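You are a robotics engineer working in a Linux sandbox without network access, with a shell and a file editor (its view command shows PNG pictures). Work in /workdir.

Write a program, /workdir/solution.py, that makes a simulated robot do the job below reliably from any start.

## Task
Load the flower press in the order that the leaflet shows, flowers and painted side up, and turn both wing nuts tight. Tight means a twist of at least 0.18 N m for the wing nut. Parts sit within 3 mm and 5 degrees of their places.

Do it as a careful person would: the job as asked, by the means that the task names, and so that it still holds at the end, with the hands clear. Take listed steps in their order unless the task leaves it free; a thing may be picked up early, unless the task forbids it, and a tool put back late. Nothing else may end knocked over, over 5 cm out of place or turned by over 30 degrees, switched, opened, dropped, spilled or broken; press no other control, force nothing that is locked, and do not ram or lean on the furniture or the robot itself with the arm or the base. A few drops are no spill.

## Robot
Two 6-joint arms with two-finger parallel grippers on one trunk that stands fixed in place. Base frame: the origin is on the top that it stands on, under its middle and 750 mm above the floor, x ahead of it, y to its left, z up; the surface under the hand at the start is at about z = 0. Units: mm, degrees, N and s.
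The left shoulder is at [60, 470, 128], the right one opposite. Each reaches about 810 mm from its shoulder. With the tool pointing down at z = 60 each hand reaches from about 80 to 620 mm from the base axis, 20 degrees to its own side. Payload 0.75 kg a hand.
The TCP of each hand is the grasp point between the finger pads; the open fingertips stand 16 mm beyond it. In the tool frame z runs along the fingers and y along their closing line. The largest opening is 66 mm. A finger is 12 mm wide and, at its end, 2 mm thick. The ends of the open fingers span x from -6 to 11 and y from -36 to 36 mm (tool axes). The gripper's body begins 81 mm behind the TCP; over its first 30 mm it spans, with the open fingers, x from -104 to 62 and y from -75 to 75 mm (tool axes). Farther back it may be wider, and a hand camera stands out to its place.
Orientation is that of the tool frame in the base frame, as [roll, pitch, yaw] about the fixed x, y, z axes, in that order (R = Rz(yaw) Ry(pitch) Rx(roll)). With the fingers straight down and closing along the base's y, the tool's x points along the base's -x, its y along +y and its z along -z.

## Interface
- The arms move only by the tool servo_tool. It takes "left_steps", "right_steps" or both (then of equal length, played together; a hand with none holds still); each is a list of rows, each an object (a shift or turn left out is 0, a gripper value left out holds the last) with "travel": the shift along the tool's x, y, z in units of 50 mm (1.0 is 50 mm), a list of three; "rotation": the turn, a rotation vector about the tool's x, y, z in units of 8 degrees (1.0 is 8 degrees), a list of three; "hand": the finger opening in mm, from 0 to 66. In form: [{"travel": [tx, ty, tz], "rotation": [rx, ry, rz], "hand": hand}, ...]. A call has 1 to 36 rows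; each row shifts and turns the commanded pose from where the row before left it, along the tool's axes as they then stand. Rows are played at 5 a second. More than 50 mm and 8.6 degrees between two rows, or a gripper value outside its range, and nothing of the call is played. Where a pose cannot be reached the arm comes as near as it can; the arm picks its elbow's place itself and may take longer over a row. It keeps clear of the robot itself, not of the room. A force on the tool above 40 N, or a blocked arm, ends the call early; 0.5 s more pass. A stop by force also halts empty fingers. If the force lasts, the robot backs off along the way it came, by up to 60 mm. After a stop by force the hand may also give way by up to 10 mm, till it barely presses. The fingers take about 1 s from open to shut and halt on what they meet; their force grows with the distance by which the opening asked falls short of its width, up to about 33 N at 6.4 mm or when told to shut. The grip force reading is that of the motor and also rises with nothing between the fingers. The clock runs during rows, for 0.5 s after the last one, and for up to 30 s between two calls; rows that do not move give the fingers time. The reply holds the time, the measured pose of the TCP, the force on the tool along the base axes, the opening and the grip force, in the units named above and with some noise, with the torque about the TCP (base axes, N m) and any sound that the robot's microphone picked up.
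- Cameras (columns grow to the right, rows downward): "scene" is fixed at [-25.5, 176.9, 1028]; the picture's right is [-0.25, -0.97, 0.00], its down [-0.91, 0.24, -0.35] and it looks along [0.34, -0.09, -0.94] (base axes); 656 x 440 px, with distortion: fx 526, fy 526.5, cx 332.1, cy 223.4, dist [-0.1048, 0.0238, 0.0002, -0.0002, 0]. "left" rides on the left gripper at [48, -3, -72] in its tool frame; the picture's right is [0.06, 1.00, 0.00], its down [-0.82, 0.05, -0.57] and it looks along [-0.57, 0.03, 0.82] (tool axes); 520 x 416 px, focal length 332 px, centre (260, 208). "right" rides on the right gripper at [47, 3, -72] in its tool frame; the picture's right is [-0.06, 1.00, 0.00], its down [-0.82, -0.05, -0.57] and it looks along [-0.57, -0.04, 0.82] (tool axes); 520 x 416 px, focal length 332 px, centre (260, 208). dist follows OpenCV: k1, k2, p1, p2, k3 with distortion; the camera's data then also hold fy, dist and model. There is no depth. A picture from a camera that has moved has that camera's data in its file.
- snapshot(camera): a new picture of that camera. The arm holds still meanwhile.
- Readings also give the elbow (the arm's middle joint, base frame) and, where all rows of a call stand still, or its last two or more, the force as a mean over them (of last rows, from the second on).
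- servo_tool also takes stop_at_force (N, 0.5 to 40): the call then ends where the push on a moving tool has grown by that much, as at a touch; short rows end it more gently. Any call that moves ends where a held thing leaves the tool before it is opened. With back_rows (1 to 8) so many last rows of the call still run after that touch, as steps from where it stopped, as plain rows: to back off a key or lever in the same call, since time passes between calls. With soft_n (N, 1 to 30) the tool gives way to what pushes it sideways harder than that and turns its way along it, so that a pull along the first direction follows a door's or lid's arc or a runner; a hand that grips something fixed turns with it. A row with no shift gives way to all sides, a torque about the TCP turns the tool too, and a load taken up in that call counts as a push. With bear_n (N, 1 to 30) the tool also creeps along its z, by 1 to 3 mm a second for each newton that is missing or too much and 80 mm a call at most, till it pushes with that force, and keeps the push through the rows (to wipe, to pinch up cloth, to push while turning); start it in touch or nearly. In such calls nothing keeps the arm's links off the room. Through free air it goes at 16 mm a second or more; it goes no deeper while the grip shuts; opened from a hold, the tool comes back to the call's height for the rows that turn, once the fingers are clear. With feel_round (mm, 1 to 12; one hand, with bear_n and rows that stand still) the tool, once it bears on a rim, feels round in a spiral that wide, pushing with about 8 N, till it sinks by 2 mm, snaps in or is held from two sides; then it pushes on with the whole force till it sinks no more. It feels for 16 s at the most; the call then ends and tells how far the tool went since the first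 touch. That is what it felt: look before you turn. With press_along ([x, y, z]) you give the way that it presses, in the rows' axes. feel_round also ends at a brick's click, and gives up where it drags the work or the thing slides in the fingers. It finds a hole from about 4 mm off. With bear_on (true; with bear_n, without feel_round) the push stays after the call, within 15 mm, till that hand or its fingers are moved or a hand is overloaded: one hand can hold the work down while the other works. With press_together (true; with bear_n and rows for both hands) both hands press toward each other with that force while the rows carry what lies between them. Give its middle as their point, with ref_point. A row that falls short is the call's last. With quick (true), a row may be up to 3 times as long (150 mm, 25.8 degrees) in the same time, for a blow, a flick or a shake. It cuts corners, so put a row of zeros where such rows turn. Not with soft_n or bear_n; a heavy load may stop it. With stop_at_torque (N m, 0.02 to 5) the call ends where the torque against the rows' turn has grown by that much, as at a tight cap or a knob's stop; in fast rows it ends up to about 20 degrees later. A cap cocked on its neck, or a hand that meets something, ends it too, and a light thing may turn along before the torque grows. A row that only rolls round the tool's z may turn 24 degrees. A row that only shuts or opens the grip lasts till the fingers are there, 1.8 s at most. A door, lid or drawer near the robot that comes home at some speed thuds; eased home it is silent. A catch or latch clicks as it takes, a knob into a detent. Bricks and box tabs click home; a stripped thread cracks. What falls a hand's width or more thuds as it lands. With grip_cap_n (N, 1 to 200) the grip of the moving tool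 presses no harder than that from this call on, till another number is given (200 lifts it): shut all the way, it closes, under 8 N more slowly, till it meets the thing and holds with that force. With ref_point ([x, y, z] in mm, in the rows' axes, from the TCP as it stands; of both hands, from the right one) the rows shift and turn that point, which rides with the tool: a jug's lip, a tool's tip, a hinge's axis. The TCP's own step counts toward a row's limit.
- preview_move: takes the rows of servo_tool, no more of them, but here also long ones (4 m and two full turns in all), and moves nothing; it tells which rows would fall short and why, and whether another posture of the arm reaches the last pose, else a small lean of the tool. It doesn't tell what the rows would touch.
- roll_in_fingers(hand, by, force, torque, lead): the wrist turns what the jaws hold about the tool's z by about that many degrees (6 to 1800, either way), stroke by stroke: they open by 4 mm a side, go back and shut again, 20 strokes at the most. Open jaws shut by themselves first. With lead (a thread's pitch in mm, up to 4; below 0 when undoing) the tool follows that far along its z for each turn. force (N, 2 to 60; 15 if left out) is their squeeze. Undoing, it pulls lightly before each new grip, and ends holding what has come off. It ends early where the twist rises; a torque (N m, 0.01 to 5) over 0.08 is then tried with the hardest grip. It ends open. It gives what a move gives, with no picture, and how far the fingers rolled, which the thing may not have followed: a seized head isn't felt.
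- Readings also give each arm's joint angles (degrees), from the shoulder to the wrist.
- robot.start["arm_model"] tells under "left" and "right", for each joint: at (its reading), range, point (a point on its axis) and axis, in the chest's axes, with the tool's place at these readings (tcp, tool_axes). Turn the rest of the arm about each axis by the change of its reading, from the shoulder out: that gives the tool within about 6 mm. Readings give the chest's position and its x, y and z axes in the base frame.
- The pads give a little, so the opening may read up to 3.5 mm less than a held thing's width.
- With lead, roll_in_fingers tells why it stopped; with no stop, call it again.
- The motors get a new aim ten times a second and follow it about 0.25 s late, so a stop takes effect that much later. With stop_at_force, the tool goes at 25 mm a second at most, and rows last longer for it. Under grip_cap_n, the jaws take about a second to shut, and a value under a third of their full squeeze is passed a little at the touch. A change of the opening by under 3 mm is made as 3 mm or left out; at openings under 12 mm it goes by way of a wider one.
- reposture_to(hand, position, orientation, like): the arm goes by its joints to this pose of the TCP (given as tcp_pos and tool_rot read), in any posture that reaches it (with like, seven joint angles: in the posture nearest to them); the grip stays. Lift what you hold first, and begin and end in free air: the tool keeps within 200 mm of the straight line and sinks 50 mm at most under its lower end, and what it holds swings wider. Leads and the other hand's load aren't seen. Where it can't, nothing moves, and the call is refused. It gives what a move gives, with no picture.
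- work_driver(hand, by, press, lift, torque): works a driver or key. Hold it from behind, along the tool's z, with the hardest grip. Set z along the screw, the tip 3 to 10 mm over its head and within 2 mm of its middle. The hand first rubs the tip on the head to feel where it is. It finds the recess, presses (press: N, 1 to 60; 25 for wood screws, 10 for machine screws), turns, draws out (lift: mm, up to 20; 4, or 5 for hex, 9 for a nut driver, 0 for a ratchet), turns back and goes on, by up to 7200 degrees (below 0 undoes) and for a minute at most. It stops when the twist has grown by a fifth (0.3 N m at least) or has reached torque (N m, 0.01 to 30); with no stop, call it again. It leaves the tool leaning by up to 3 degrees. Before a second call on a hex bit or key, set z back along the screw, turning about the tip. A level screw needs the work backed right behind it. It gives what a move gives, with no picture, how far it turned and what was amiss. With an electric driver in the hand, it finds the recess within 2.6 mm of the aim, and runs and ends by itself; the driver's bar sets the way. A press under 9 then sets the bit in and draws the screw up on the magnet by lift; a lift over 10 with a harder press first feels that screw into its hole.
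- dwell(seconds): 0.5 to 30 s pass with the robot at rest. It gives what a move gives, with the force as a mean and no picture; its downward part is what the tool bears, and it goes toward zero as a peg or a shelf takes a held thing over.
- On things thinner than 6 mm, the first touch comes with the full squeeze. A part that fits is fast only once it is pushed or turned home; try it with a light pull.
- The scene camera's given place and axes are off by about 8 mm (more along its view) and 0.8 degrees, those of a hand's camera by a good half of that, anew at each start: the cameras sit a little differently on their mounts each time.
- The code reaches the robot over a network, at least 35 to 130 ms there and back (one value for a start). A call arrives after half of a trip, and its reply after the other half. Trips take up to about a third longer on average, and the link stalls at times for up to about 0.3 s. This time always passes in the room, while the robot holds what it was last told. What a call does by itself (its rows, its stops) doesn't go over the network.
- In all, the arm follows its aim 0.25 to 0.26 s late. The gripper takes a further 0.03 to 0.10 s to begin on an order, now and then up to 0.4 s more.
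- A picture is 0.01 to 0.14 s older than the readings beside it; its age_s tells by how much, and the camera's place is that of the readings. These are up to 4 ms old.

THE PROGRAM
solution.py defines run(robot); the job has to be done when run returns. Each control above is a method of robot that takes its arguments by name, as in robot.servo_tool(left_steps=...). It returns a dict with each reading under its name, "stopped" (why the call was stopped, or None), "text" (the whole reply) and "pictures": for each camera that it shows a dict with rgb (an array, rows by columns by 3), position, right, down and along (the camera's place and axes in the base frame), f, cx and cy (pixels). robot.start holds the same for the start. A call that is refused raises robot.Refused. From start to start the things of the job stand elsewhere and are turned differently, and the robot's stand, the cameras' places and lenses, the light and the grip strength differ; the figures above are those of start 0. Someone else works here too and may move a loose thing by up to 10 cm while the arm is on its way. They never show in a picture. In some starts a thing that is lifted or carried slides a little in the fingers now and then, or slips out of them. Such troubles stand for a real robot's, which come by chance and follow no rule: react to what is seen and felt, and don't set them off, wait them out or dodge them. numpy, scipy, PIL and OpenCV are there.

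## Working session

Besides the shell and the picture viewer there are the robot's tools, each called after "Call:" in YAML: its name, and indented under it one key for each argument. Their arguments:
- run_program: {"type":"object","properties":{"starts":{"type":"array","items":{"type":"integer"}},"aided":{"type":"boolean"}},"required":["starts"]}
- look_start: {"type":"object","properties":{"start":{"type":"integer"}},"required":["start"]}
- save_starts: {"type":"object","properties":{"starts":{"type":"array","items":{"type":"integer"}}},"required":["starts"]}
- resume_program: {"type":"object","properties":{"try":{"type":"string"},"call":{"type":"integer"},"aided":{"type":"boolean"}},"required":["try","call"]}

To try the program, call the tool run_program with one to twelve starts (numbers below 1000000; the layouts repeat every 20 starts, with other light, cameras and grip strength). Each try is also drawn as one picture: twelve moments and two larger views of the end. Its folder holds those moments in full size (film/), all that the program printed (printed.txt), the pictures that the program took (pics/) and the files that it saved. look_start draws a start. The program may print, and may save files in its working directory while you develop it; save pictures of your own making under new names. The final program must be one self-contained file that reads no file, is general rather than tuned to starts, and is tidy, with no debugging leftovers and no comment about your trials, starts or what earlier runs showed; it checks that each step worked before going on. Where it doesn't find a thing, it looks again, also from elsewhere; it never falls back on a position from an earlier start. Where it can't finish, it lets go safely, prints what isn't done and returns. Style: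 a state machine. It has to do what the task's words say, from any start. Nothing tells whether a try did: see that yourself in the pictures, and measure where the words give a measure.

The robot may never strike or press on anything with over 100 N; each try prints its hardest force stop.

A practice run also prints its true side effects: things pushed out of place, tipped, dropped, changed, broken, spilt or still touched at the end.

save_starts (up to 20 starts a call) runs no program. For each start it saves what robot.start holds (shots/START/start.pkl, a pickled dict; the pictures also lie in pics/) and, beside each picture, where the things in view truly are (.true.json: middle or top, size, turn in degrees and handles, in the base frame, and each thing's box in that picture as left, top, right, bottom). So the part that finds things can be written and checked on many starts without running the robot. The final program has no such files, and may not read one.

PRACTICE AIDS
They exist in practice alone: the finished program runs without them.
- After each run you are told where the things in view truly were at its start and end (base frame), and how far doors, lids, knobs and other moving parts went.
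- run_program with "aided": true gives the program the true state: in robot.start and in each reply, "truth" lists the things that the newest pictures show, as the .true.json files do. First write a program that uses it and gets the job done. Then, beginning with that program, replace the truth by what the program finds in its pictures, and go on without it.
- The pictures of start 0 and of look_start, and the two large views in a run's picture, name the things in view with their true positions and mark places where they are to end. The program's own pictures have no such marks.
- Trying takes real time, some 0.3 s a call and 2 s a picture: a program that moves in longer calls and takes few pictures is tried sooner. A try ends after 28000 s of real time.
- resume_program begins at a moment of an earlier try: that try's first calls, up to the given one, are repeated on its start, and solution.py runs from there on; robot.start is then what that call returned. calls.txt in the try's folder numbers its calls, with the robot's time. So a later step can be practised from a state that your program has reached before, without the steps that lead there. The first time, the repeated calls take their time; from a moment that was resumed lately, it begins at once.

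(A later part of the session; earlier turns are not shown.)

```bash
cd /workdir; cat src/d_hand.py src/e_job.py
```

```text
# ---------------------------------------------------------------- what a hand knows

class Hand(Arm):
    """An arm, what it holds, and the poses of the plates as its own camera has found them."""

    def __init__(self, link, side, kinds):
        super().__init__(link, side)
        self.kinds, self.things, self.glints, self.vain_sweeps = kinds, {}, [], 0
        self.hearsay, self.taken_from = np.eye(4), None

    def stand_by(self):
        """Goes to the pose beside the work place from which this hand watches while the other one works."""
        pose = pointing_down((WORK_X, self.sign * 205, 200), -self.sign * 90)
        if np.abs(untwist(inv(pose) @ self.pose)).max() > 15:
            self.travel(pose, hand=OPEN, rest=2)

    def take(self, name, width, force=200):
        """Closes the fingers on a thing of this width."""
        if not -5.5 < self.grip(0, force) - width < 3.5:
            raise Trouble(f"the {name} was missed")
        self.taken_from = self.pose

    def let_go(self, opening):
        self.taken_from = None
        self.grip(opening)

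    def back_out(self, height=TRAVEL_Z):
        """Draws the hand back along its fingers up to this height."""
        pose = self.pose
        for way in np.arange(min(120.0, (pose[2, 3] - height) / min(pose[2, 2], -0.5)), 8, -12):
            if self.chain.margin(self.solve(pose @ shift(z=-way))) > 0:
                self.move(pose @ shift(z=-way), step=20)
                return

    def empty(self):
        """Puts what the hand holds back where it came from, and lifts the hand clear."""
        place, self.taken_from = self.taken_from, None
        if place is not None and self.opening > 5:
            self.back_out()
            self.travel(shift(z=25) @ place)
            self.touch_down(place, 15, (2, 2, 5))
            self.glints.insert(0, place[:3, 3] * [1, 1, 0] + 8 * Z)
        self.grip(min(OPEN, self.opening + 16) if self.opening > 1.5 else 0)
        self.back_out()

    def find_fingers(self):
        for x, y in ((150, 170), (110, 200), (130, 140), (180, 120)):
            self.travel(pointing_down((x, self.sign * y, 130), 0, 20), hand=OPEN, rest=2)
            if self.measure_fingers(self.look()):
                return
        raise Trouble(f"the {self.side} camera does not see its fingers")

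    def view_from(self, spot, yaw, distance, pitch=20.0, lean=0.0):
        """Looks at a spot, more aslant than asked if the reach requires it; None if even that fails."""
        spot = np.asarray(spot, float)
        for less in range(0, 41, 5):
            pose = self.gaze(spot, yaw, distance, pitch - less)
            pose = shift(*spot) @ turn(rot(Z * yaw) @ X, lean) @ shift(*-spot) @ pose
            if self.reaches(pose, 8):
                self.travel(pose, hand=OPEN, rest=2)
                return self.look()
        return None

    def sweep(self, spots, distance=300.0, pitch=15.0):
        """Views of these spots, which are given for the left side, and then of the rest of this hand's side."""
        rest = ((330, 130), (170, 200), (470, 250), (470, 420), (230, 450), (350, 560), (420, 0), (200, 0))
        for x, y in (*spots, *rest):
            spot = (x, self.sign * y, 12)
            view = self.view_from(spot, self.outward(spot) + (0, 50, -50)[self.vain_sweeps % 3], distance, pitch)
            if view:
                yield view
        self.vain_sweeps += 1

    def take_stock(self, view, search):
        """Notes the plates on the tray in a view, and calibrates the arm on them."""
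        if search:
            found = [(kind, fit) for kind in self.kinds for fit in view.plates(kind) if fit.pose[0, 3] < 520]
        else:
            found = [(kind, view.locate(plate_outline(kind), pose, 8, 4)) for (kind, _), pose in self.things.items()
                     if view.share(view.free, pose, PLATE_LENGTH, PLATE_WIDTH)[1] > 0.6]
        for kind, fit in found:
            if fit.good(0.7, 50):
                name = next((name for name, pose in self.things.items() if name[0] == kind
                             and apart(pose, fit.pose) < 35), (kind, len(self.sightings)))
                self.note(view, name, RAIL_TOP + THICKNESS[kind], fit)
        if self.sightings:
            self.things = self.calibrate()[0]
            self.doubt = max(1.0, 15 / len({id(sighting[0]) for sighting in self.sightings}) ** 1.5)

    def survey(self):
        """Finds the plates on this hand's tray, and measures the arm's errors on them."""
        self.errors, self.doubt, self.sightings, self.things = np.zeros(14), 15.0, [], {}
        self.find_fingers()
        tray = np.array([340.0, self.sign * 275, 15])
        views = [(0, 340, 25, 0), (-60, 290, 20, 8), (60, 290, 20, -8), (120, 250, 5, 8), (0, 250, 0, 0), (-120, 250, 5, -8)]
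        for count, (swing, distance, pitch, lean) in enumerate(views):
            view = self.view_from(tray, self.outward(tray) + swing, distance, pitch, lean)
            if view:
                self.take_stock(view, search=count < 3 or not self.things)
        if not self.things:
            raise Trouble(f"the {self.side} hand finds no plates")

    def swivelled(self, angle):
        """The move that a turn of the whole arm about its first joint gives to all it has seen."""
        foot = self.chain.points[0]
        return shift(*foot) @ turn(self.chain.axes[0], angle) @ shift(*-foot)

# ---------------------------------------------------------------- the work

def trailing(base, end, targets, steps=12):
    """The ways (x, y, heading) that the base takes when one bolt is dragged straight to each of the targets."""
    lever = end * HOLE_X
    bolt = apply(base, X * lever)[:2]
    step, yaw, path = (targets - bolt) / steps, np.full(len(targets), np.radians(heading(base))), []
    for count in range(1, steps + 1):
        yaw = yaw + (np.cos(yaw) * step[:, 1] - np.sin(yaw) * step[:, 0]) * lever / (BASE_GYRATION ** 2 + lever ** 2)
        path.append(np.c_[bolt + count * step - lever * np.c_[np.cos(yaw), np.sin(yaw)], np.degrees(yaw)])


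class Bench:
    """Both hands, the press, and the skills that the states are made of."""

    def __init__(self, robot):
        self.link = Link(robot)
        self.left = Hand(self.link, "left", ["card"])
        self.right = Hand(self.link, "right", ["lavender", "fern", "daisy", "board"])
        self.hands = [self.left, self.right]
        self.left.other, self.right.other = self.right, self.left
        self.base = self.home = self.lane = None
        self.stack, self.covered = 0.0, [0.0, 0.0]
        self.turned = {1: 0.0, -1: 0.0}

    def use(self, hand):
        """Clears the middle of the table for this hand."""
        hand.other.stand_by()
        return hand

    # The base

    def base_in(self, view, search=True):
        """Finds the base in a view and keeps its pose; returns the fit, or None."""
        outline, fit = base_outline(self.stack, self.covered), None
        if view and self.base is not None:
            fit = view.locate(outline, self.base, 10, 6)
        if view and not (fit and fit.good(0.66)):
            fit = view.base(self.stack, self.covered) if search else None
        if fit:
            self.base = levelled(fit.pose, BASE_TOP, 0.0 if self.base is None else heading(self.base))
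        return fit

    def find_base(self, hand):
        self.use(hand)
        spots = [(315, 0, 0), (315, -70, 30), (315, 70, -30), (230, 0, -50), (400, 0, 0)]
        for x, y, swing in ([] if self.base is None else [(*self.base[:2, 3], 0)]) + spots:
            if self.base_in(hand.view_from((x, y, 15), hand.outward((x, y)) + swing, 310)):
                return self.base
        raise Trouble("the base is not to be seen")

    def align_arms(self, seen):
        """Turns each arm's picture of the table about its first joint till both agree on the base."""
        def residuals(angles):
            a, b = (hand.swivelled(angle) @ pose for hand, angle, pose in zip(self.hands, angles, seen))
            return np.r_[(a - b)[:2, 3], wrap(heading(a) - heading(b), 180) / 0.3, angles / 2]

        for hand, angle, pose in zip(self.hands, gauss_newton(residuals, np.zeros(2), 2)[0], seen):
            hand.errors[0] += angle
            hand.things = {name: hand.swivelled(angle) @ place for name, place in hand.things.items()}
            self.base = levelled(hand.swivelled(angle) @ pose, BASE_TOP, heading(self.base))

    def plan_drag(self):
        """The hand, the bolt and the base's way that bring it nearest to the work place, clear of the trays."""
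        grid, plans = np.arange(-120, 121, 4.0), []
        for hand, end in itertools.product(self.hands, (1, -1)):
            bolt, shoulder = apply(self.base, X * end * HOLE_X)[:2], hand.chain.shoulder[:2]
            if np.linalg.norm(bolt - shoulder) < 565:
                targets = bolt + np.array([(x, y) for x in grid for y in grid])
                path = trailing(self.base, end, targets[np.linalg.norm(targets - shoulder, axis=1) < 560])
                x, y, yaw = path.transpose(2, 0, 1)
                half = BASE_LENGTH / 2 * abs(np.sin(np.radians(yaw))) + BASE_WIDTH / 2 * abs(np.cos(np.radians(yaw)))
                over = np.maximum(y + half - self.lane[0], self.lane[1] - y + half).clip(0) + (WORK_X - 40 - x).clip(0)
                cost = ((x[-1] - WORK_X) ** 2 + y[-1] ** 2 + (1.7 * wrap(yaw[-1], 180)) ** 2
                        + (20 * (over - over[0].min()).clip(0).max(0)) ** 2 + 0.01 * np.linalg.norm(bolt - shoulder))
                plans.append((cost.min(), hand, end, path[:, cost.argmin()]))
        if not plans:
            raise Trouble("the base is out of reach")
        return min(plans, key=lambda plan: plan[0])[1:]

    def base_near(self, pose, distance, angle):
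        return apart(self.base, pose) < distance and abs(wrap(heading(self.base) - heading(pose), 180)) < angle

    def bolt(self, end, height=0.0):
        """The pose of the far (1) or the near (-1) bolt at this height over the base's top."""
        return levelled(self.base, BASE_TOP + height, 0) @ shift(end * HOLE_X)

    def drag_base(self):
        """Drags the base by a bolt toward the work place."""
        hand, end, path = self.plan_drag()
        self.use(hand)
        bolt = apply(self.base, [end * HOLE_X, 0, self.stack + TIP_Z + 6])
        grasp = pointing_down(bolt, hand.outward(bolt)) @ shift(-TIP_X)
        hand.travel(grasp, step=25, hand=40.0)
        if hand.grip(0) > 2:
            self.home = self.base if self.home is None else self.home
            hand.move(*(flat(x, y, BASE_TOP, yaw) @ inv(self.base) @ grasp for x, y, yaw in path), step=12)
            self.base = flat(*path[-1, :2], BASE_TOP, path[-1, 2])
        hand.grip(40)
        hand.travel(shift(z=TRAVEL_Z - hand.pose[2, 3]) @ hand.pose, hand=OPEN)
        self.find_base(hand)

    def slide_press(self, goal):
        """Takes the loaded press by its board, turns it and slides it to a pose."""
        hand = min(self.hands, key=lambda hand: max(apart(end, shift(*hand.chain.shoulder)) for end in (goal, self.base)))
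        self.find_base(hand)
        self.home = self.base if self.home is None else self.home
        swing, middle = wrap(heading(goal) - heading(self.base)), self.base[:3, 3]
        yaw = heading(levelled(self.base, 0, hand.outward(middle) - swing / 2))
        grasp = pointing_down(middle + Z * (self.stack - THICKNESS["board"] + 1 + TIP_Z), yaw) @ shift(-TIP_X)
        hand.travel(shift(z=50) @ grasp, hand=OPEN)
        hand.touch_down(grasp, 20, (4, 2, 5))
        if abs(hand.grip(0) - PLATE_WIDTH + 1.5) > 3.5:
            raise Trouble("the press was missed")
        held = inv(self.base) @ shift(z=3) @ grasp
        hand.move(self.base @ turn(Z, swing) @ held, goal @ held, step=12, rest=2)
        self.base = levelled(hand.pose @ inv(held), BASE_TOP, heading(goal))
        hand.grip(OPEN)
        hand.back_out()
        self.find_base(hand)

    def study_base(self):
        """Calibrates both arms on the base, and learns how to turn the watcher's sight of it into the worker's."""
        near, aside = {}, {}
        for hand in self.hands:
            self.use(hand)
            name, middle, yaw = ("base", len(hand.sightings)), self.base[:3, 3], wrap(heading(self.base), 180)
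            views = [hand.view_from(middle, yaw - hand.sign * swing, 240, 15) for swing in (180, 90)]
            for back in (100, 60):
                hand.travel(pointing_down((middle[0] - back, middle[1], TRAVEL_Z), yaw), rest=3)
                views.append(hand.look())
            hand.stand_by()
            views.append(hand.look())
            hand.doubt = 3.0
            fits = [self.base_in(view, search=False) for view in views]
            if not all(fits[2:]):
                raise Trouble("the base is not where it was")
            for view, fit in zip(views, fits):
                if fit:
                    hand.note(view, name, BASE_TOP, fit)
            hand.calibrate()
            hand.doubt = 1.0
            near[hand], aside[hand] = views[2:4], views[4]
        self.align_arms([self.sight(near[hand]) for hand in self.hands])
        for hand in self.hands:
            hand.hearsay = self.sight(near[hand]) @ inv(self.sight([aside[hand.other]]))

    def sight(self, views):
        """The base's pose as a mean over views that show it."""
        poses = [self.base for view in views if self.base_in(view, search=False)]
        if not poses:
            raise Trouble("the base is not where it was")
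        return flat(*np.mean([pose[:3, 3] for pose in poses], 0), heading(poses[0]) + np.mean(
            [wrap(heading(pose) - heading(poses[0])) for pose in poses]))

    def watch(self, hand):
        """The base's pose for a working hand, as the other hand sees it; its x axis points away from the robot."""
        return levelled(hand.hearsay @ self.sight([hand.other.look()]), BASE_TOP, 0)
```

```bash
cd /workdir; cat src/f_plates.py src/g_nuts.py
```

```text
    # Onto the bolts

    def in_fingers(self, hand, kind, held, spread):
        """The pose in the tool's frame of a part that was last seen held in this pose."""
        if hand.opening < 5:
            raise Trouble(f"the {kind} has slipped out")
        fit = hand.look().held(kind, held, spread)
        self.hook("grasp", hand, round(fit.share, 2), fit.count, fit.pose[:3, 3], hand.opening)
        if not fit.good(0.5, 20):
            raise Trouble(f"the {kind} sits askew in the fingers")
        return fit.pose

    def thread(self, hand, kind, held, end=0):
        """Brings a held part down over the bolt at one end (1 or -1), or a plate over both (0)."""
        height = BOLT_TOP + THICKNESS[kind]
        holes = [0 * X] if end else [X * HOLE_X, -X * HOLE_X]
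        spread = (0.7, 0.7, 4, 0.7, 3, 0.1) if end else (3, 0.7, 4, 0.5, 3, 0.7)
        hand.travel(self.bolt(end, height + 20 - BASE_TOP) @ inv(held), height=110, rest=2)
        for x, y in ((0, 0), (0, 0), (-1.2, 0), (1.2, 0), (0, 1), (0, -1), (-2.2, 0), (2.2, 0)):
            held = self.in_fingers(hand, kind, held, spread)
            about = rotvec(frame(UPSIDE_DOWN) @ held)
            level = frame(UPSIDE_DOWN @ rot(about * [0, 0.7 * (abs(about[1]) > 6), 1]), held[:3, 3])
            on_tips = self.watch(hand) @ shift(end * HOLE_X + 0.3 + x, y, height - BASE_TOP) @ inv(level)
            command = hand.hover(hand.over(on_tips, 7), (1.0, 1.0, 5), 0 if end else 1.2, rounds=6)
            self.hook("hover", hand, on_tips, held)
            width, push = hand.opening, 4.0 if kind == "washer" else 5.0
            command = hand.sink(command, (hand.pose - on_tips)[2, 3] + push, quiver=1.3)
            self.hook("sunk", hand, (on_tips - hand.pose)[2, 3], hand.link.reply[hand.side + "_wrist_force"])
            command = hand.sink(command, push, quiver=1.3, rows=8)
            self.hook("sunk", hand, (on_tips - hand.pose)[2, 3], hand.link.reply[hand.side + "_wrist_force"])
            spread = (2, 0.7, 4, 0.7, 12, 0.1) if end else (3, 0.7, 4, 3, 3, 0.7)
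            fit = hand.look().held(kind, held, spread)
            sunk = height - apply(hand.pose @ fit.pose, holes)[:, 2]
            self.hook("end", hand, on_tips, sunk, fit)
            if fit.good(0.55, 20) and 3.5 < sunk.min() < (11 if kind == "nut" else 30) and hand.opening > width - 4:
                return on_tips
            hand.rise(command, 20)
        raise Trouble(f"the {kind} does not go onto the bolts")

    def release(self, hand, on_tips, level, opening):
        """Lowers the fingertips along the bolts to this height, lets go and rises."""
        low = shift(z=level + TIP_Z - on_tips[2, 3]) @ on_tips
        hand.move(low, step=8)
        hand.let_go(opening)
        hand.move(shift(z=TRAVEL_Z - low[2, 3]) @ low, rest=2)

    def push_home(self, hand, kind, end):
        """Presses a part that hangs on the bolts down, with the fingertips astride the bolt or in the plate's middle."""
        top = self.bolt(end, self.stack + self.covered[end < 0] * abs(end) + THICKNESS[kind] + 1 + TIP_Z)
        pose = pointing_down(top[:3, 3], heading(top)) @ shift(-TIP_X)
        above = shift(z=BOLT_TOP + 14 + TIP_Z - pose[2, 3]) @ pose
        hand.travel(above, hand=13.0)
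        hand.hover(above, (1.5, 1.2, 4))
        hand.move(pose, step=5)
        hand.back_out()

    def in_place(self, hand, kind, end):
        """Whether a part is seen to lie on top of what the press holds so far."""
        for distance, swing in ((0, 0), (220, 0), (240, -60)):
            pose = self.bolt(end, self.stack + self.covered[end < 0] * abs(end) + THICKNESS[kind])
            if not distance:
                view = hand.look()
            elif end:
                view = hand.view_from(pose[:3, 3], swing * hand.sign, distance - 90, 25)
            else:
                view = hand.view_from(pose[:3, 3], (swing - 30) * hand.sign, distance)
            if view and (view.shows_ring if end else view.shows_plate)(kind, pose):
                return True
        return False

    # Plates

    def loose_plates(self, hand, kind):
        """Rough poses of loose plates of this kind: first those seen before, then what a new search finds."""
        for name in sorted((name for name in hand.things if name[0] == kind), key=lambda name: hand.things[name][0, 3]):
            yield hand.things.pop(name)
        for view in hand.sweep([(340, 290)], 330):
            yield from (fit.pose for fit in view.plates(kind, leaning=True)
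                        if (apart(fit.pose, self.base) > 12 or tilt(fit.pose) > 8) and self.link.clear(fit.pose[:3, 3], 0))

    def plate_grasp(self, kind, plate):
        """Where a plate lies, the tool pose that takes it by its long edges, and whether that is on the tray's rails."""
        if tilt(plate) < 2 and abs(plate[2, 3] - THICKNESS[kind] - RAIL_TOP) < 3:
            plate = levelled(plate, RAIL_TOP + THICKNESS[kind], heading(plate))
            return plate, plate @ frame(UPSIDE_DOWN, (TIP_X, 0, TRAY_FLOOR + TIP_Z - plate[2, 3])), True
        return plate, above_floor(plate @ frame(UPSIDE_DOWN, (TIP_X, 0, TIP_Z - THICKNESS[kind] - 3)), 58, -1.0), False

    def pick_plate(self, hand, kind):
        """Takes a plate by its long edges; returns its pose in the tool's frame, or None if the hand finds none."""
        for rough in self.loose_plates(hand, kind):
            rough = rough @ turn(Z, 180 * (abs(wrap(heading(rough) - hand.outward(rough[:3, 3]) + hand.sign * 70)) > 90))
            view = hand.view_from(rough[:3, 3], heading(rough), 200)
            if view is None:
                continue
            fit = view.locate(plate_outline(kind), rough, 8, 6)
            if not fit.good(0.85):
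                fit = max(fit, view.leaning_plate(kind, rough), key=lambda fit: fit.count)
            self.hook("plate", hand, fit, rough, view, kind)
            plate, grasp, on_rails = self.plate_grasp(kind, fit.pose)
            if not fit.good(0.7) or view.plate_kind(fit.pose) != kind or not hand.reaches(shift(z=30) @ grasp):
                continue
            if kind != "card" and view.clutter(fit.pose, 100, 24) < 0.5:
                raise Trouble(f"the {kind} lies face down")
            hand.travel(shift(z=30) @ grasp, height=0 if on_rails else TRAVEL_Z, step=25, rest=1)
            fit = hand.look().locate(plate_outline(kind), plate)
            self.hook("close", hand, fit, plate)
            if not fit.good(0.55) or apart(fit.pose, plate) > 6:
                continue
            if on_rails:
                hand.hover(shift(z=1) @ grasp, (3, 2, 2), 1.0, rounds=3)
            else:
                hand.touch_down(grasp, 12, (3, 2, 5))
            held = inv(hand.pose) @ plate
            hand.take(kind, PLATE_WIDTH, 20)
            hand.move(hand.raised(grasp, TRAVEL_Z))
            return frame(UPSIDE_DOWN, held[:3, 3] * [1, 0, 1])
        return None

    # Spacers and washers

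    def find_ring(self, hand, kind):
        """The pose of a loose spacer or washer, measured from two sides, and a view of it from above."""
        for view in hand.sweep([(320, 410), (450, 400), (320, 280)], 270, 20):
            for rough in sorted(view.rings(kind, 15), key=lambda fit: -fit.share):
                spot = rough.pose[:3, 3]
                if not rough.good(0.55, 25) or min(apart(rough.pose, self.bolt(end)) for end in (1, -1)) < 40:
                    continue
                views = [hand.view_from(spot, hand.outward(spot), 170, pitch) for pitch in (-5, 20)]
                near = [fit.pose for fit in views[1].rings(kind, 15) if apart(fit.pose, rough.pose) < 12] if all(views) else []
                if near:
                    fit = triangulate(views, ring_outline(kind), shift(*near[0][:3, 3]), (5, 5, 5, 1, 1, 0.1), (9, 6, 4, 3, 3))
                    self.hook("ring", hand, fit, views, kind)
                    if fit.good(0.75, 70):
                        return shift(*fit.pose[:3, 3]), views[1]
        return None, None

    def pick_ring(self, hand, kind):
        """Takes a spacer or a washer; returns its pose in the tool's frame, or None if the hand finds none."""
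        ring, view = self.find_ring(hand, kind)
        if ring is None:
            return None
        radius, outward = RING_RADIUS[kind], hand.outward(ring[:3, 3])
        swing = min(range(-90, 91, 15), key=lambda swing: abs(swing) / 600 + sum(
            view.clutter(ring @ turn(Z, outward + swing) @ shift(0, s * (radius + 6.5), -5), 16, 9) for s in (1, -1)))
        floor = max(ring[2, 3] - (13 if kind == "spacer" else 11), -1.0)
        grasp = pointing_down((*ring[:2, 3], floor + TIP_Z), outward + swing) @ shift(-TIP_X)
        hand.travel(shift(z=30) @ grasp, height=70, step=25, hand=2 * radius + 16)
        hand.touch_down(grasp, 21, (1.5, 2, 5))
        held = inv(hand.pose) @ ring
        hand.take(kind, 2 * radius)
        self.hook("gripped", hand, swing, held, hand.opening)
        hand.move(shift(z=25) @ grasp, step=10)
        return frame(UPSIDE_DOWN, held[:3, 3] * [1, 0, 1])

    # Wing nuts

    def glints(self, view):
        """Where a view shows brass other than on the bolts, be it on the table or on the press."""
        spots = []
        for z in (8.0, BASE_TOP + self.stack + 8):
            bolts = [view.on_level(view.pixels(self.bolt(end, BOLT_TOP - BASE_TOP)[:3, 3]), z)
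                     for end in (1, -1) if self.covered[end < 0] > THICKNESS["nut"]]
            for spot in view.brass_spots(z):
                x, y, _ = abs(apply(inv(self.base), spot))
                if ((x < PLATE_LENGTH / 2 and y < PLATE_WIDTH / 2) == (z > 8) and self.link.clear(spot, 0)
                        and all(np.linalg.norm(spot - bolt) > 25 for bolt in bolts)
                        and np.linalg.norm((spot - view.arm.chain.shoulder)[:2]) < 620):
                    spots.append(spot)
        return spots

    def find_nut(self, hand):
        """The pose of a loose nut, measured from two sides, and a view of it from above."""
        tried = []
        for overview in itertools.chain([None], hand.sweep([(370, 420), (540, 400), (540, 260)], 300, 10)):
            hand.glints = self.glints(overview) if overview else hand.glints
            while hand.glints:
                spot = hand.glints.pop(0)
                if any(np.linalg.norm(spot - other) < 20 for other in tried):
                    continue
                tried.append(spot)
                views = [hand.view_from(spot, hand.outward(spot), 170, pitch) for pitch in (-10, 22)][::-1]
                near = sorted(self.glints(views[0]), key=lambda seen: np.linalg.norm(seen - spot)) if all(views) else []
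                hand.glints[:0] = near
                if near and np.linalg.norm(near[0] - spot) < 30:
                    poses = [flat(*near[0], yaw) @ turn(Y, lean) @ shift(z=-NUT_MIDDLE)
                             for lean in (0, 25, 75, 95, 114) for yaw in range(0, 360 if lean else 180, 10)]
                    fit = locate_nut(views, nut_outline, poses, np.array([X, Y]), (6, 6, 6, 10, 15, 10))
                    self.hook("nut", hand, fit, views)
                    if fit.good(0.65, 50):
                        return fit.pose, views[0]
        return None, None

    def nut_grasp(self, hand, nut, point, across, depth, opening, floor):
        """The most upright pose within reach that has a point of a nut between the pads; None if there is none."""
        down = -nut[:3, 2] if tilt(nut) < 30 else -Z
        for lean in (0, -10, 10, -20, 20, -30, 30):
            grasps = [above_floor(astride(point, s * across, rot(across * lean) @ down, depth), opening, floor)
                      for s in (1, -1)]
            grasps = [grasp for grasp in grasps if hand.reaches(grasp) and hand.reaches(shift(z=25) @ grasp)]
            if grasps:
                return min(grasps, key=lambda grasp: abs(hand.solve(grasp)[5]))
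        return None

    def seize_nut(self, hand, nut, grasp, opening, width, force=200):
        """Takes a nut in this pose after a last look, and lifts it; returns its pose in the tool's frame."""
        hand.travel(shift(z=25) @ grasp, height=grasp[2, 3] + 50, step=25, hand=OPEN, rest=2)
        view = hand.look()
        fit = triangulate([view], nut_outline, nut, (3, 3, 1.5, 3, 3, 3), (14, 9, 6, 4, 3, 2))
        self.hook("before", hand, view, fit, nut)
        if not fit.good(0.5, 25):
            raise Trouble("the wing nut is not where it was")
        move = shift(*(fit.pose - nut)[:2, 3])
        hand.grip(opening)
        hand.touch_down(move @ grasp, 21, (1.3, 1.5, 5))
        held = inv(hand.pose) @ move @ nut
        self.hook("landed", hand, untwist(inv(move @ grasp) @ hand.pose), hand.link.reply[hand.side + "_wrist_force"])
        hand.take("wing nut", width, force)
        self.hook("gripped", hand, width, held, hand.opening)
        hand.move(shift(z=25) @ grasp, step=10, rest=2)
        if hand.opening < width / 2:
            raise Trouble("the wing nut has slipped out")
        return held

    def take_by_hub(self, hand, nut, view):
        """Takes a lying nut by its hub's faces, with a finger between the wings; None if there is no room for that."""
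        hub, across = apply(nut, Z * HUB_MIDDLE), unit(nut[:3, 2] * [1, 1, 0])
        way = flat(*hub[:2], TRAY_RIM, np.degrees(np.arctan2(across[1], across[0])))
        tray, table = (view.share(view.colour(name), way, 36, 12)[0] for name in ("tray", "plain"))
        floor, on_tray = hub[2] - 4, tray > 0.1 and (table < 0.04 or hub[2] > HUB_R + TRAY_FLOOR - 2)
        self.hook("room", hand, hub, tray, table, view.share(view.colour("tray"), way, 21, 10)[0])
        if on_tray and table > 0.04:
            floor = TRAY_RIM + 0.5
        elif not on_tray and view.share(view.colour("tray"), way, 21, 10)[0] > 0.06:
            return None
        grasp = self.nut_grasp(hand, nut, hub, across, 11, 21, floor)
        return None if grasp is None else self.seize_nut(hand, nut, grasp, 21, 12.5, 12)

    def take_by_wings(self, hand, nut, force):
        """Takes a nut by its wing tips; returns its pose in the tool's frame if it is fit to go onto a bolt."""
        floor = apply(nut, np.vstack(nut_bodies()))[:, 2].min()
        grasp = self.nut_grasp(hand, nut, nut[:3, 3], nut[:3, 1], 4, 48, floor + 1.5 * (tilt(nut) < 45))
        if grasp is None:
            raise Trouble("a wing nut lies out of reach")
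        held = self.seize_nut(hand, nut, grasp, 48, NUT_SPAN - 0.5, force)
        return self.nut_in_hand(hand, held)

    def nut_in_hand(self, hand, held):
        """Measures a nut held by its wing tips near this pose; None if it sits askew or is not to be seen."""
        view = hand.look()
        held = shift(y=-held[1, 3]) @ held @ turn(Z, 180 * (held[1, 1] < 0))
        fit = view.held("nut", held, (2, 1, 2, 6, 10, 4))
        self.hook("held", hand, view, fit)
        return fit.pose if fit.good(0.6, 25) and tilt(fit.pose) > 165 else None

    def lay_aside(self, hand, nut, view):
        """Lays the nut just taken from this pose on the barest ground near by."""
        ways = [shift(*rot(Z * (hand.outward(nut[:3, 3]) + swing)) @ X * 45) for swing in range(60, 301, 20)]
        place = hand.taken_from
        way = min(ways, key=lambda way: view.clutter(way @ shift(*nut[:3, 3]), 40, 40) + 9 * (not hand.reaches(way @ place))
                  + 9 * (1 - view.share(view.free, way @ shift(*nut[:3, 3]), 40, 40)[1]))
        hand.move(way @ hand.pose, way @ shift(z=5) @ place, step=12, rest=2)
        hand.let_go(56)
        hand.back_out(70)
        hand.glints.insert(0, apply(way @ nut, Z * NUT_MIDDLE))

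    def hand_over(self, giver, held):
        """Passes a nut held by its hub to the other hand, which takes it by its wing tips; returns how it holds it."""
        taker, meeting = giver.other, pointing_down((WORK_X, giver.sign * 125, 110), giver.sign * 55, -40)
        wings, lean = np.sign(held[1, 2]), 0.7 * np.degrees(np.arcsin(held[2, 2]))
        held = (shift(PAD_X, 0, 11) @ turn(X, wings * lean)
                @ frame(np.c_[Z * wings, X, Y * wings], Y * -wings * HUB_MIDDLE))
        giver.travel(meeting @ frame(np.diag([wings, -wings, -1]), (PAD_X, 0, 4)) @ inv(held), step=25, rest=2)
        if giver.opening < 5:
            raise Trouble("the wing nut has slipped out")
        nut = giver.pose @ held
        taker.travel(meeting @ shift(z=-45), height=110, hand=OPEN, rest=3)
        for _ in range(4):
            view = taker.look()
            poses = [nut @ turn(Z, yaw) @ turn(Y, lean) @ turn(X, roll)
                     for yaw in range(-36, 37, 9) for lean in range(-18, 19, 9) for roll in range(-24, 25, 12)]
            fit = locate_nut([view], wings_outline, poses, view.camera[:3, :2].T, (5, 5, 4, 6, 6, 8))
            self.hook("pass", taker, view, fit, nut)
            nut = fit.pose if fit.good(0.7, 20) else nut
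            grasp = astride(nut[:3, 3], nut[:3, 1] * np.sign(nut[:3, 1] @ meeting[:3, 1]), -nut[:3, 2], 4)
            if (abs(untwist(inv(grasp) @ taker.pose)) < (2.5, 4, 3, 9, 9, 9)).all():
                break
            taker.hover(grasp, (1.5, 2, 2))
        else:
            raise Trouble("the hands do not line up")
        held = inv(taker.pose) @ nut
        taker.take("wing nut", NUT_SPAN - 0.5)
        taker.taken_from = pointing_down((130, taker.sign * 170, 4 + THICKNESS["nut"]), 0)
        giver.let_go(44)
        giver.move(giver.pose @ shift(z=-60), step=12)
        taker.move(pointing_down((WORK_X, taker.sign * 20, 140), 0), step=25, rest=2)
        return self.nut_in_hand(taker, held)

    def hold_press(self, hand, end):
        """Presses the closed fingertips onto the corner of the base at this end."""
        corner = self.bolt(end) @ shift(end * 27, hand.sign * 32)
        pose = corner @ pointing_down((0, 0, 0), -hand.sign * 90, -35) @ shift(*-FINGER[2])
        hand.travel(shift(0, hand.sign * 30, 60) @ pose, height=70, hand=0.0)
        hand.sink(hand.hover(shift(z=8) @ pose, (2, 2, 4)), 22, rows=6)
        self.hook("pressing", hand, pose)
        if abs((hand.pose - pose)[2, 3]) > 6.5:
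            raise Trouble("the fingertips have missed the base")

    def nut_on(self, hand, end):
        """Looks from above at the nut on a bolt; returns its pose, or None if there is none."""
        top = self.bolt(end, BOLT_TOP + 7 - BASE_TOP)
        for swing in (0, 50, -50):
            yaw = hand.outward(top[:3, 3])
            hand.travel(flat(*top[:2, 3], TRAVEL_Z + 12, yaw) @ pointing_down(-15 * X, swing), hand=50.0, rest=2)
            view = hand.look()
            fit = locate_nut([view], nut_outline, [top @ turn(Z, yaw) for yaw in range(0, 180, 10)], np.array([X, Y]),
                             (3, 3, 3, 0.5, 0.5, 8))
            self.hook("nut", hand, fit, [view])
            if (fit.good(0.65, 25) and np.linalg.norm((fit.pose - top)[:3, 3]) < 16
                    and view.share(view.colour("brass"), fit.pose, 3, NUT_SPAN - 4)[0] > 0.2):
                return fit.pose
        return None

    def meet_nut(self, hand, nut):
        """Lines the open fingers up with the wing tips of a nut on its bolt; returns the nut's pose, or None."""
        for count in range(5):
            x, y, z = (inv(hand.pose) @ nut)[:3, 3]
            if z > 15 or np.hypot(x, y) > 3.6:
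                if z < 15:
                    hand.back_out(nut[2, 3] + TIP_Z + 12)
                grasp = pointing_down(nut[:3, 3] + Z * (NUT_DEPTH + 1), heading(levelled(nut, 0, hand.outward(nut[:3, 3]) + 10)))
                hand.touch_down(grasp, TIP_Z + 7 - NUT_DEPTH, (1.5, 1.5, 5))
            elif z > NUT_DEPTH + 2.5:
                hand.ease(hand.sink(hand.command, z - NUT_DEPTH + count - 1, rows=2))
            elif z < NUT_DEPTH - 3.5:
                hand.ease(hand.rise(hand.command, NUT_DEPTH - z + 2 * count))
            view = hand.look()
            fit = view.held("nut", inv(hand.pose) @ levelled(nut, nut[2, 3], heading(hand.pose) + 180), (2, 2, 1.5, 1, 1, 8))
            self.hook("meet", hand, view, fit)
            if not fit.good(0.6, 25):
                return None
            nut, (x, y, z) = hand.pose @ fit.pose, fit.pose[:3, 3]
            if np.hypot(x, y) < 3.6 and NUT_DEPTH - 4 < z < NUT_DEPTH + 3.5:
                return nut
        return None

    def stroke_nut(self, hand, nut, end):
        """Turns a nut through one stroke of the wrist; returns its new pose, and whether it is tight."""
        error = wrap(heading(hand.pose) - heading(nut), 180)
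        sweep, turned, twists = 150 - hand.q[5] - error, 0.0, [0.0]
        gripping = hand.roll(error) + [{"hand": 0.0}]
        if self.turned[end] + sweep < FREE_RUN:
            turned = sweep
            stopped = hand.play(gripping + hand.roll(sweep), stop_at_torque=0.3, grip_cap_n=200)
        else:
            stopped = hand.play(gripping, grip_cap_n=200)
            while not stopped and hand.opening > 26 and twists[-1] < TIGHT and turned < sweep + 10 * (twists[-1] > 0.15):
                step = np.clip((TIGHT + 0.04 - twists[-1]) / 0.014, 7, 23)
                stopped, turned = hand.play(hand.roll(step, 24)), turned + step
                twists.append(self.link.reply[hand.side + "_wrist_torque"][2])
        self.hook("stroke", hand, self.turned[end], turned, twists, stopped, hand.opening)
        self.turned[end] = max(self.turned[end] + turned, FREE_RUN * bool(stopped))
        if stopped:
            raise Trouble("the wrist was stopped while turning a nut")
        clean = hand.opening > 26
        tight = clean and twists[-1] >= TIGHT
        hand.play([{"hand": 48.0}] + (hand.roll(-180) if clean and not tight else [{}, {}]))
        return nut @ flat(0, 0, -turned / 360 * PITCH, -turned) if clean else None, tight
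```

```bash
cd /workdir; cat src/h_states.py; cat hk.py dev.py
```

```text
# ---------------------------------------------------------------- the state machine

class Job(Bench):
    """Each state is a method that does one step, checks it, and returns the next state."""

    def __init__(self, robot):
        super().__init__(robot)
        self.parts, self.loose = None, [-1, 1, -1]
        self.studied, self.released = None, None
        self.carrier, self.held, self.nut_tries = self.right, None, 0

    def run(self, state):
        troubles = collections.Counter()
        while state:
            try:
                self.hook("state", None, state.__name__, self)
                state = state()
            except (Trouble, self.link.robot.Refused) as trouble:
                print(f"{state.__name__}: {trouble}")
                self.hook("trouble", None, state.__name__, trouble)
                stage = (len(self.parts or ()), len(self.loose))
                troubles[stage] += 1
                self.clear_hands()
                state = None if troubles[stage] > 5 else self.check_base if self.parts is not None else self.survey
        self.clear_hands()
        print("Not done: " + ", ".join(self.undone()) if self.undone() else "The press is loaded and tight.")

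    def clear_hands(self):
        """Lets go safely, and takes both hands away from the work."""
        for hand in self.hands[::-1]:
            for step in (hand.empty, hand.stand_by):
                try:
                    step()
                except (Trouble, self.link.robot.Refused) as trouble:
                    print(f"clearing the {hand.side} hand: {trouble}")

    def undone(self):
        if self.parts is None:
            return ["everything"]
        return ([f"fit a {kind}" for kind, _ in self.parts] + ["tighten a nut" for _ in self.loose]
                + ["put the press back"] * (self.home is not None and not self.base_near(self.home, 25, 15)))

    def next_step(self):
        if self.parts and self.parts[0][0] == "nut":
            return self.fit_nut if self.released else self.fetch_nut
        if self.parts:
            return self.fit_part
        return self.tighten if self.loose else self.put_back

    def survey(self):
        seen = []
        for hand in self.hands:
            self.use(hand).survey()
            seen.append(self.find_base(hand))
        self.align_arms(seen)
        self.lane = [hand.sign * min(hand.sign * pose[1, 3] - 105 for pose in hand.things.values()) for hand in self.hands]
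        return self.read

    def read(self):
        views, middle = [], np.array([630.0, 0, 0])
        for hand, aside in ((self.right, -40), (self.left, 80), (self.right, -90), (self.left, 0), (self.right, 30)):
            place = np.array([300, hand.sign * 50, 200])
            way = middle + Y * aside - place
            self.use(hand).travel(pointing_down(place, np.degrees(np.arctan2(way[1], way[0])), -45), rest=2)
            views.append(hand.look())
            leaflet, score = locate_leaflet(views)
            order = read_leaflet(views, leaflet) if score > 0.6 else None
            self.hook("leaflet", hand, untwist(leaflet), score, order)
            if score > 0.6:
                self.link.leaflet, middle = leaflet, apply(leaflet, X * 90)
            if order:
                self.parts = [(kind, 0) for kind in order] + list(itertools.product(("spacer", "washer", "nut"), (1, -1)))
                return self.fetch_base
        raise Trouble("the leaflet cannot be read")

    def check_base(self):
        self.find_base(self.left if self.base[1, 3] > 0 else self.right)
        return self.fetch_base if self.parts or self.loose else self.put_back

    def fetch_base(self):
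        slack = 1.0 if self.studied is None else 1.7
        for _ in range(8):
            if self.base_near(shift(WORK_X), 13 * slack, 9 * slack):
                return self.study
            if any(self.covered):
                self.slide_press(levelled(shift(WORK_X), BASE_TOP, heading(self.base)))
            else:
                self.drag_base()
        raise Trouble("the base does not come to the work place")

    def study(self):
        if self.parts and (self.studied is None or not self.base_near(self.studied, 25, 12)):
            self.study_base()
            self.studied = self.base
        return self.next_step()

    def fit_part(self):
        """Fits the next plate, spacer or washer."""
        kind, end = self.parts[0]
        hand = self.left if kind in ("card", "spacer") else self.right
        if self.released is None:
            for hand in (hand, hand.other):
                held = (self.pick_ring if end else self.pick_plate)(self.use(hand), kind)
                if held is not None:
                    break
            else:
                raise Trouble(f"no loose {kind} is to be seen")
            on_tips = self.thread(hand, kind, held, end)
            self.released = kind
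            self.release(hand, on_tips, BASE_TOP + self.stack + {"spacer": 1, "washer": 5}.get(kind, -1), 36 if end else OPEN)
        if not self.in_place(self.use(hand), kind, end):
            self.push_home(hand, kind, end)
            if not self.in_place(hand, kind, end):
                self.released = None
                raise Trouble(f"the {kind} is not in its place")
        if end:
            self.covered[end < 0] += THICKNESS[kind]
        else:
            self.stack += THICKNESS[kind]
        self.parts, self.released = self.parts[1:], None
        return self.next_step()

    def fetch_nut(self):
        """Takes an upright nut by its wings and a lying one by its hub; one that lies awkwardly is first laid aside."""
        for hand in sorted((self.right, self.left), key=lambda hand: not hand.glints):
            nut, view = self.find_nut(self.use(hand))
            if nut is not None:
                break
        else:
            raise Trouble("no loose wing nut is to be seen")
        self.carrier, self.nut_tries = hand, self.nut_tries + 1
        if self.nut_tries > 9:
            raise Trouble("the wing nut cannot be taken")
        if tilt(nut) > 55 and self.nut_tries % 3:
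            self.held = self.take_by_hub(hand, nut, view)
            if self.held is not None:
                return self.pass_nut
        self.held = self.take_by_wings(hand, nut, 200 if tilt(nut) < 30 else 6)
        if tilt(nut) < 30 and self.held is not None:
            return self.fit_nut
        self.lay_aside(hand, nut, view)
        return self.fetch_nut

    def pass_nut(self):
        self.held = self.hand_over(self.carrier, self.held)
        self.carrier = self.carrier.other
        if self.held is None:
            raise Trouble("the wing nut sits askew in the fingers")
        return self.fit_nut

    def fit_nut(self):
        hand, (kind, end) = self.use(self.carrier), self.parts[0]
        if self.released is None:
            self.thread(hand, kind, self.held, end)
            self.released = kind
            hand.let_go(50)
            hand.back_out()
        nut, self.released = self.nut_on(hand, end), None
        if nut is None:
            raise Trouble("the wing nut is not on its bolt")
        self.covered[end < 0] += THICKNESS[kind]
        self.parts, self.nut_tries = self.parts[1:], 0
        return self.next_step()

    def tighten(self):
        hand, end, nut = self.right, self.loose[0], None
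        hand.stand_by()
        self.hold_press(hand.other, -end)
        for _ in range(26):
            if nut is None:
                nut = self.nut_on(hand, end)
            if nut is None:
                self.covered[end < 0] -= THICKNESS["nut"]
                self.parts, self.turned[end] = [("nut", end)], 0.0
                raise Trouble("a wing nut has left its bolt")
            nut = self.meet_nut(hand, nut)
            if nut is not None:
                nut, tight = self.stroke_nut(hand, nut, end)
                if tight:
                    self.loose.pop(0)
                    self.clear_hands()
                    return self.check_base
        raise Trouble("a wing nut does not get tight")

    def put_back(self):
        for _ in range(3):
            if self.home is None or self.base_near(self.home, 25, 15):
                return None
            self.slide_press(self.home)
        raise Trouble("the press does not go back to its place")


def run(robot):
    job = Job(robot)
    job.run(job.survey)
from exp1 import *
import traceback
def guarded(f):
    def run(robot):
        try: f(robot)
        except Exception: pr(traceback.format_exc())
    return run
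def ntrue(w): return true(w,'nut')
def nxy(p): return np.r_[p[:3,3],np.degrees(np.arctan2(p[1,1],p[0,1])),tilt(p),np.degrees(np.arcsin(p[2,1]))]
class Stop(BaseException): pass
def hooks(w,J,until=None):
    n=[0]; t0=time.time()
    def shot(v,pose,name):
        n[0]+=1; u=np.clip(v.project(pose[:3,3]).astype(int)*2,130,[910,700])
        cv2.imwrite(f'n{n[0]:02d}_{name}.png',draw(v,[(nut_outline,pose)],2)[u[1]-130:u[1]+130,u[0]-130:u[0]+130])
    def hook(what,h,*a):
        while P.LOG: pr('  ringcheck',*P.LOG.pop(0))
        if what=='state':
            pr('STATE',a[0],(J.parts or [None])[0],'t',round(w.t),'call',w.n,'real',round(time.time()-t0),None if J.base is None else xyh(J.base)[[0,1,3]],true(w,'base')[:1])
            if a[0] not in('survey',):
                with open(f'ck_{w.n}.pkl','wb') as f: Pk(f).dump((w.n,J))
            if until and until(a[0],J): raise Stop
        elif what=='trouble': pr('TROUBLE',round(w.t),'call',w.n,*a,J.link.reply.get('stopped'))
        elif what=='hover':
            on,held=a; pr('  hover',round(w.t),untwist(inv(h.over(on,7))@h.pose)[[0,1,2,5]],'droop',round(h.lead(h.q,0),2),'held',rd(held))
        elif what=='end':
            on,ends,fit=a; pr('  end',ends,round(fit.share,2),fit.count,rd(fit.pose))
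        elif what=='laid':
            v,kind,f,p=a; pr('  laid',kind,(f.pose-p)[:3,3],round(f.share,2),f.count,v.plate_kind(f.pose))
        elif what=='plate':
            f,p,v,kind=a
            if f.pose is not None: pr('  plate',xyh(f.pose),(f.pose-p)[:3,3],round(f.share,2),f.count,v.plate_kind(f.pose))
        elif what=='close':
            f,p=a; pr('  close',(f.pose-p)[:3,3],round(f.share,2),f.count)
        elif what=='ring':
            f,vs,kind=a; pr('  ring',xyh(f.pose),round(f.share,2),f.count,[t[0] for t in true(w,kind)])
        elif what=='gripped': pr('  gripped',a[0],a[1][:3,3],a[2])
        elif what=='nut':
            f,vs=a[:2]
            if f.pose is None: pr('  nut none'); return
            pr('  nut',round(w.t),nxy(f.pose),round(f.share,2),f.count,*a[2:],ntrue(w)); shot(vs[0],inv(vs[0].camera)@f.pose,'nut')
        elif what=='before':
            v,f,nut=a; pr('  before',round(w.t),(f.pose-nut)[:3,3],round(f.share,2),f.count); shot(v,inv(v.camera)@f.pose,'before')
        elif what=='pass':
            v,f,nut=a
            if f.pose is None: pr('  pass none'); shot(v,inv(v.camera)@nut,'pass')
            else: pr('  pass',round(w.t),untwist(inv(nut)@f.pose),'in tool',rd(inv(h.pose)@f.pose),round(f.share,2),f.count,h.other.opening); shot(v,inv(v.camera)@f.pose,'pass')
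        elif what=='held':
            v,f=a; pr('  held',round(w.t),rd(f.pose),round(f.share,2),f.count,ntrue(w)); shot(v,inv(h.mount)@f.pose,'held')
        elif what=='meet':
            v,f=a; pr('  meet',round(w.t),'q6',round(h.q[5]),rd(f.pose),round(f.share,2),f.count,(h.pose@f.pose)[:3,3],true(w,'base'))
        elif what=='pressing':
            pr('  pressing',round(w.t),(h.pose-a[0])[:3,3],J.link.reply[h.side+'_wrist_force'])
        else: pr(' ',what,round(w.t),*a)
    Bench.hook=staticmethod(hook)
def go(robot,until=None,ck=None,state="survey",over=False):
    w=Wrap(robot); J=load(w,ck) if ck else Job(w)
    if ck:
        J.link.robot=w
        if 'left_tcp_pos' in robot.start: J.link.reply=robot.start
    hooks(w,J,until)
    if over: override(w)
    try: J.run(getattr(J,state)); pr('END',round(w.t),J.undone())
    except Stop: pr('stopped early')
    except Exception: pr(traceback.format_exc())
def override(w):
    """in_place is logged but the truth decides"""
    real=Bench.in_place
    def f(self,hand,kind,end):
        said=real(self,hand,kind,end)
        while P.LOG: pr('  check',*P.LOG.pop(0))
        pose=self.bolt(end,self.stack+self.covered[end<0]*abs(end)+THICKNESS[kind]/2)
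        d=min([np.linalg.norm(np.array(t[0])-pose[:3,3]) for t in true(w,kind)]+[99])
        pr('  IN_PLACE',kind,end,said,round(d,1),[t for t in true(w,kind) if np.linalg.norm(np.array(t[0])-pose[:3,3])<60])
        return said or d<7
    Bench.in_place=f
def nuts_only(robot,ck=None):
    """skips plates and rings; stops before tightening"""
    w=Wrap(robot); J=load(w,ck) if ck else Job(w)
    if ck:
        J.link.robot=w
        if 'left_tcp_pos' in robot.start: J.link.reply=robot.start
        for h in J.hands: h.glints=[]
        J.__dict__.pop('glints',None)
        J.carrier,J.held,J.nut_tries=J.right,None,0
    real=Job.next_step
    def nxt(self):
        if len(self.parts)>2: self.parts=self.parts[-2:]; self.covered=[15.,15.]
        return real(self)
    Job.next_step=nxt
    hooks(w,J,lambda s,J:s=='tighten')
    try: J.run(J.next_step() if ck else J.survey); pr('END',round(w.t),J.undone())
    except Stop: pr('stopped early')
    except Exception: pr(traceback.format_exc())
"""dev harness: logging, checkpoints, truth"""
import sys, os, pickle, time, copy
sys.path.insert(0,'/workdir')
import numpy as np, cv2
import press as P
from press import *
np.set_printoptions(precision=2,suppress=True,linewidth=170)
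OUT=None
def pr(*a):
    global OUT
    if OUT is None: OUT=open('out.txt','w')
    print(*a,file=OUT,flush=True)
REC=None
def strip(r):
    r=dict(r)
    if 'pictures' in r: r['pictures']={c:{a:b for a,b in p.items() if a!='rgb'} for c,p in r['pictures'].items()}
    return r
def rec(x):
    global REC
    if REC is None: REC=open('rec.pkl','wb')
    pickle.dump(x,REC); REC.flush()
class Wrap:
    """counts calls, keeps newest truth"""
    def __init__(s,robot,n=0):
        s._r=robot; s.start=robot.start; s.Refused=robot.Refused; s.n=n; s.truth=robot.start.get('truth'); s.t=0
        pickle.dump(robot.start,open('start.pkl','wb'))
    def __getattr__(s,name):
        f=getattr(s._r,name)
        def g(**k):
            s.n+=1
            try: r=f(**k)
            except s.Refused as e:
                rec((name,k,'refused '+str(e))); raise
            rec((name,k,strip(r)))
            if r.get('truth'): s.truth=r['truth']
            if 'time_s' in r: s.t=r['time_s']
            return r
        return g
def true(w,word):
    return [(t['centre'],t['yaw'],t['tilt']) for t in (w.truth or []) if word in t['name']]
class Pk(pickle.Pickler):
    def persistent_id(s,o): return 'robot' if isinstance(o,Wrap) else None
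def save(w,obj,name):
    with open(f'ck_{name}.pkl','wb') as f:
        p=Pk(f);p.dump((w.n,obj))
    pr('checkpoint',name,'call',w.n,'t',w.t)
def load(w,path):
    class U(pickle.Unpickler):
        def persistent_load(s,i): return w
    n,obj=U(open(path,'rb')).load()
    if w is not None: w.n=n
    return obj
def draw(v,items,scale=1):
    im=np.clip(v.rgb[...,::-1]*255,0,255).astype(np.uint8)
    im=cv2.resize(im,None,fx=scale,fy=scale,interpolation=cv2.INTER_CUBIC)
    for outline,pose in items:
        _,px,_=v.trace(outline,pose)
        for u in (px+.5)*scale-.5: cv2.circle(im,(int(round(u[0])),int(round(u[1]))),0 if scale==1 else 1,(0,0,255),-1)
    return im
def xyh(p): return np.r_[p[:3,3],heading(p),tilt(p)]
```

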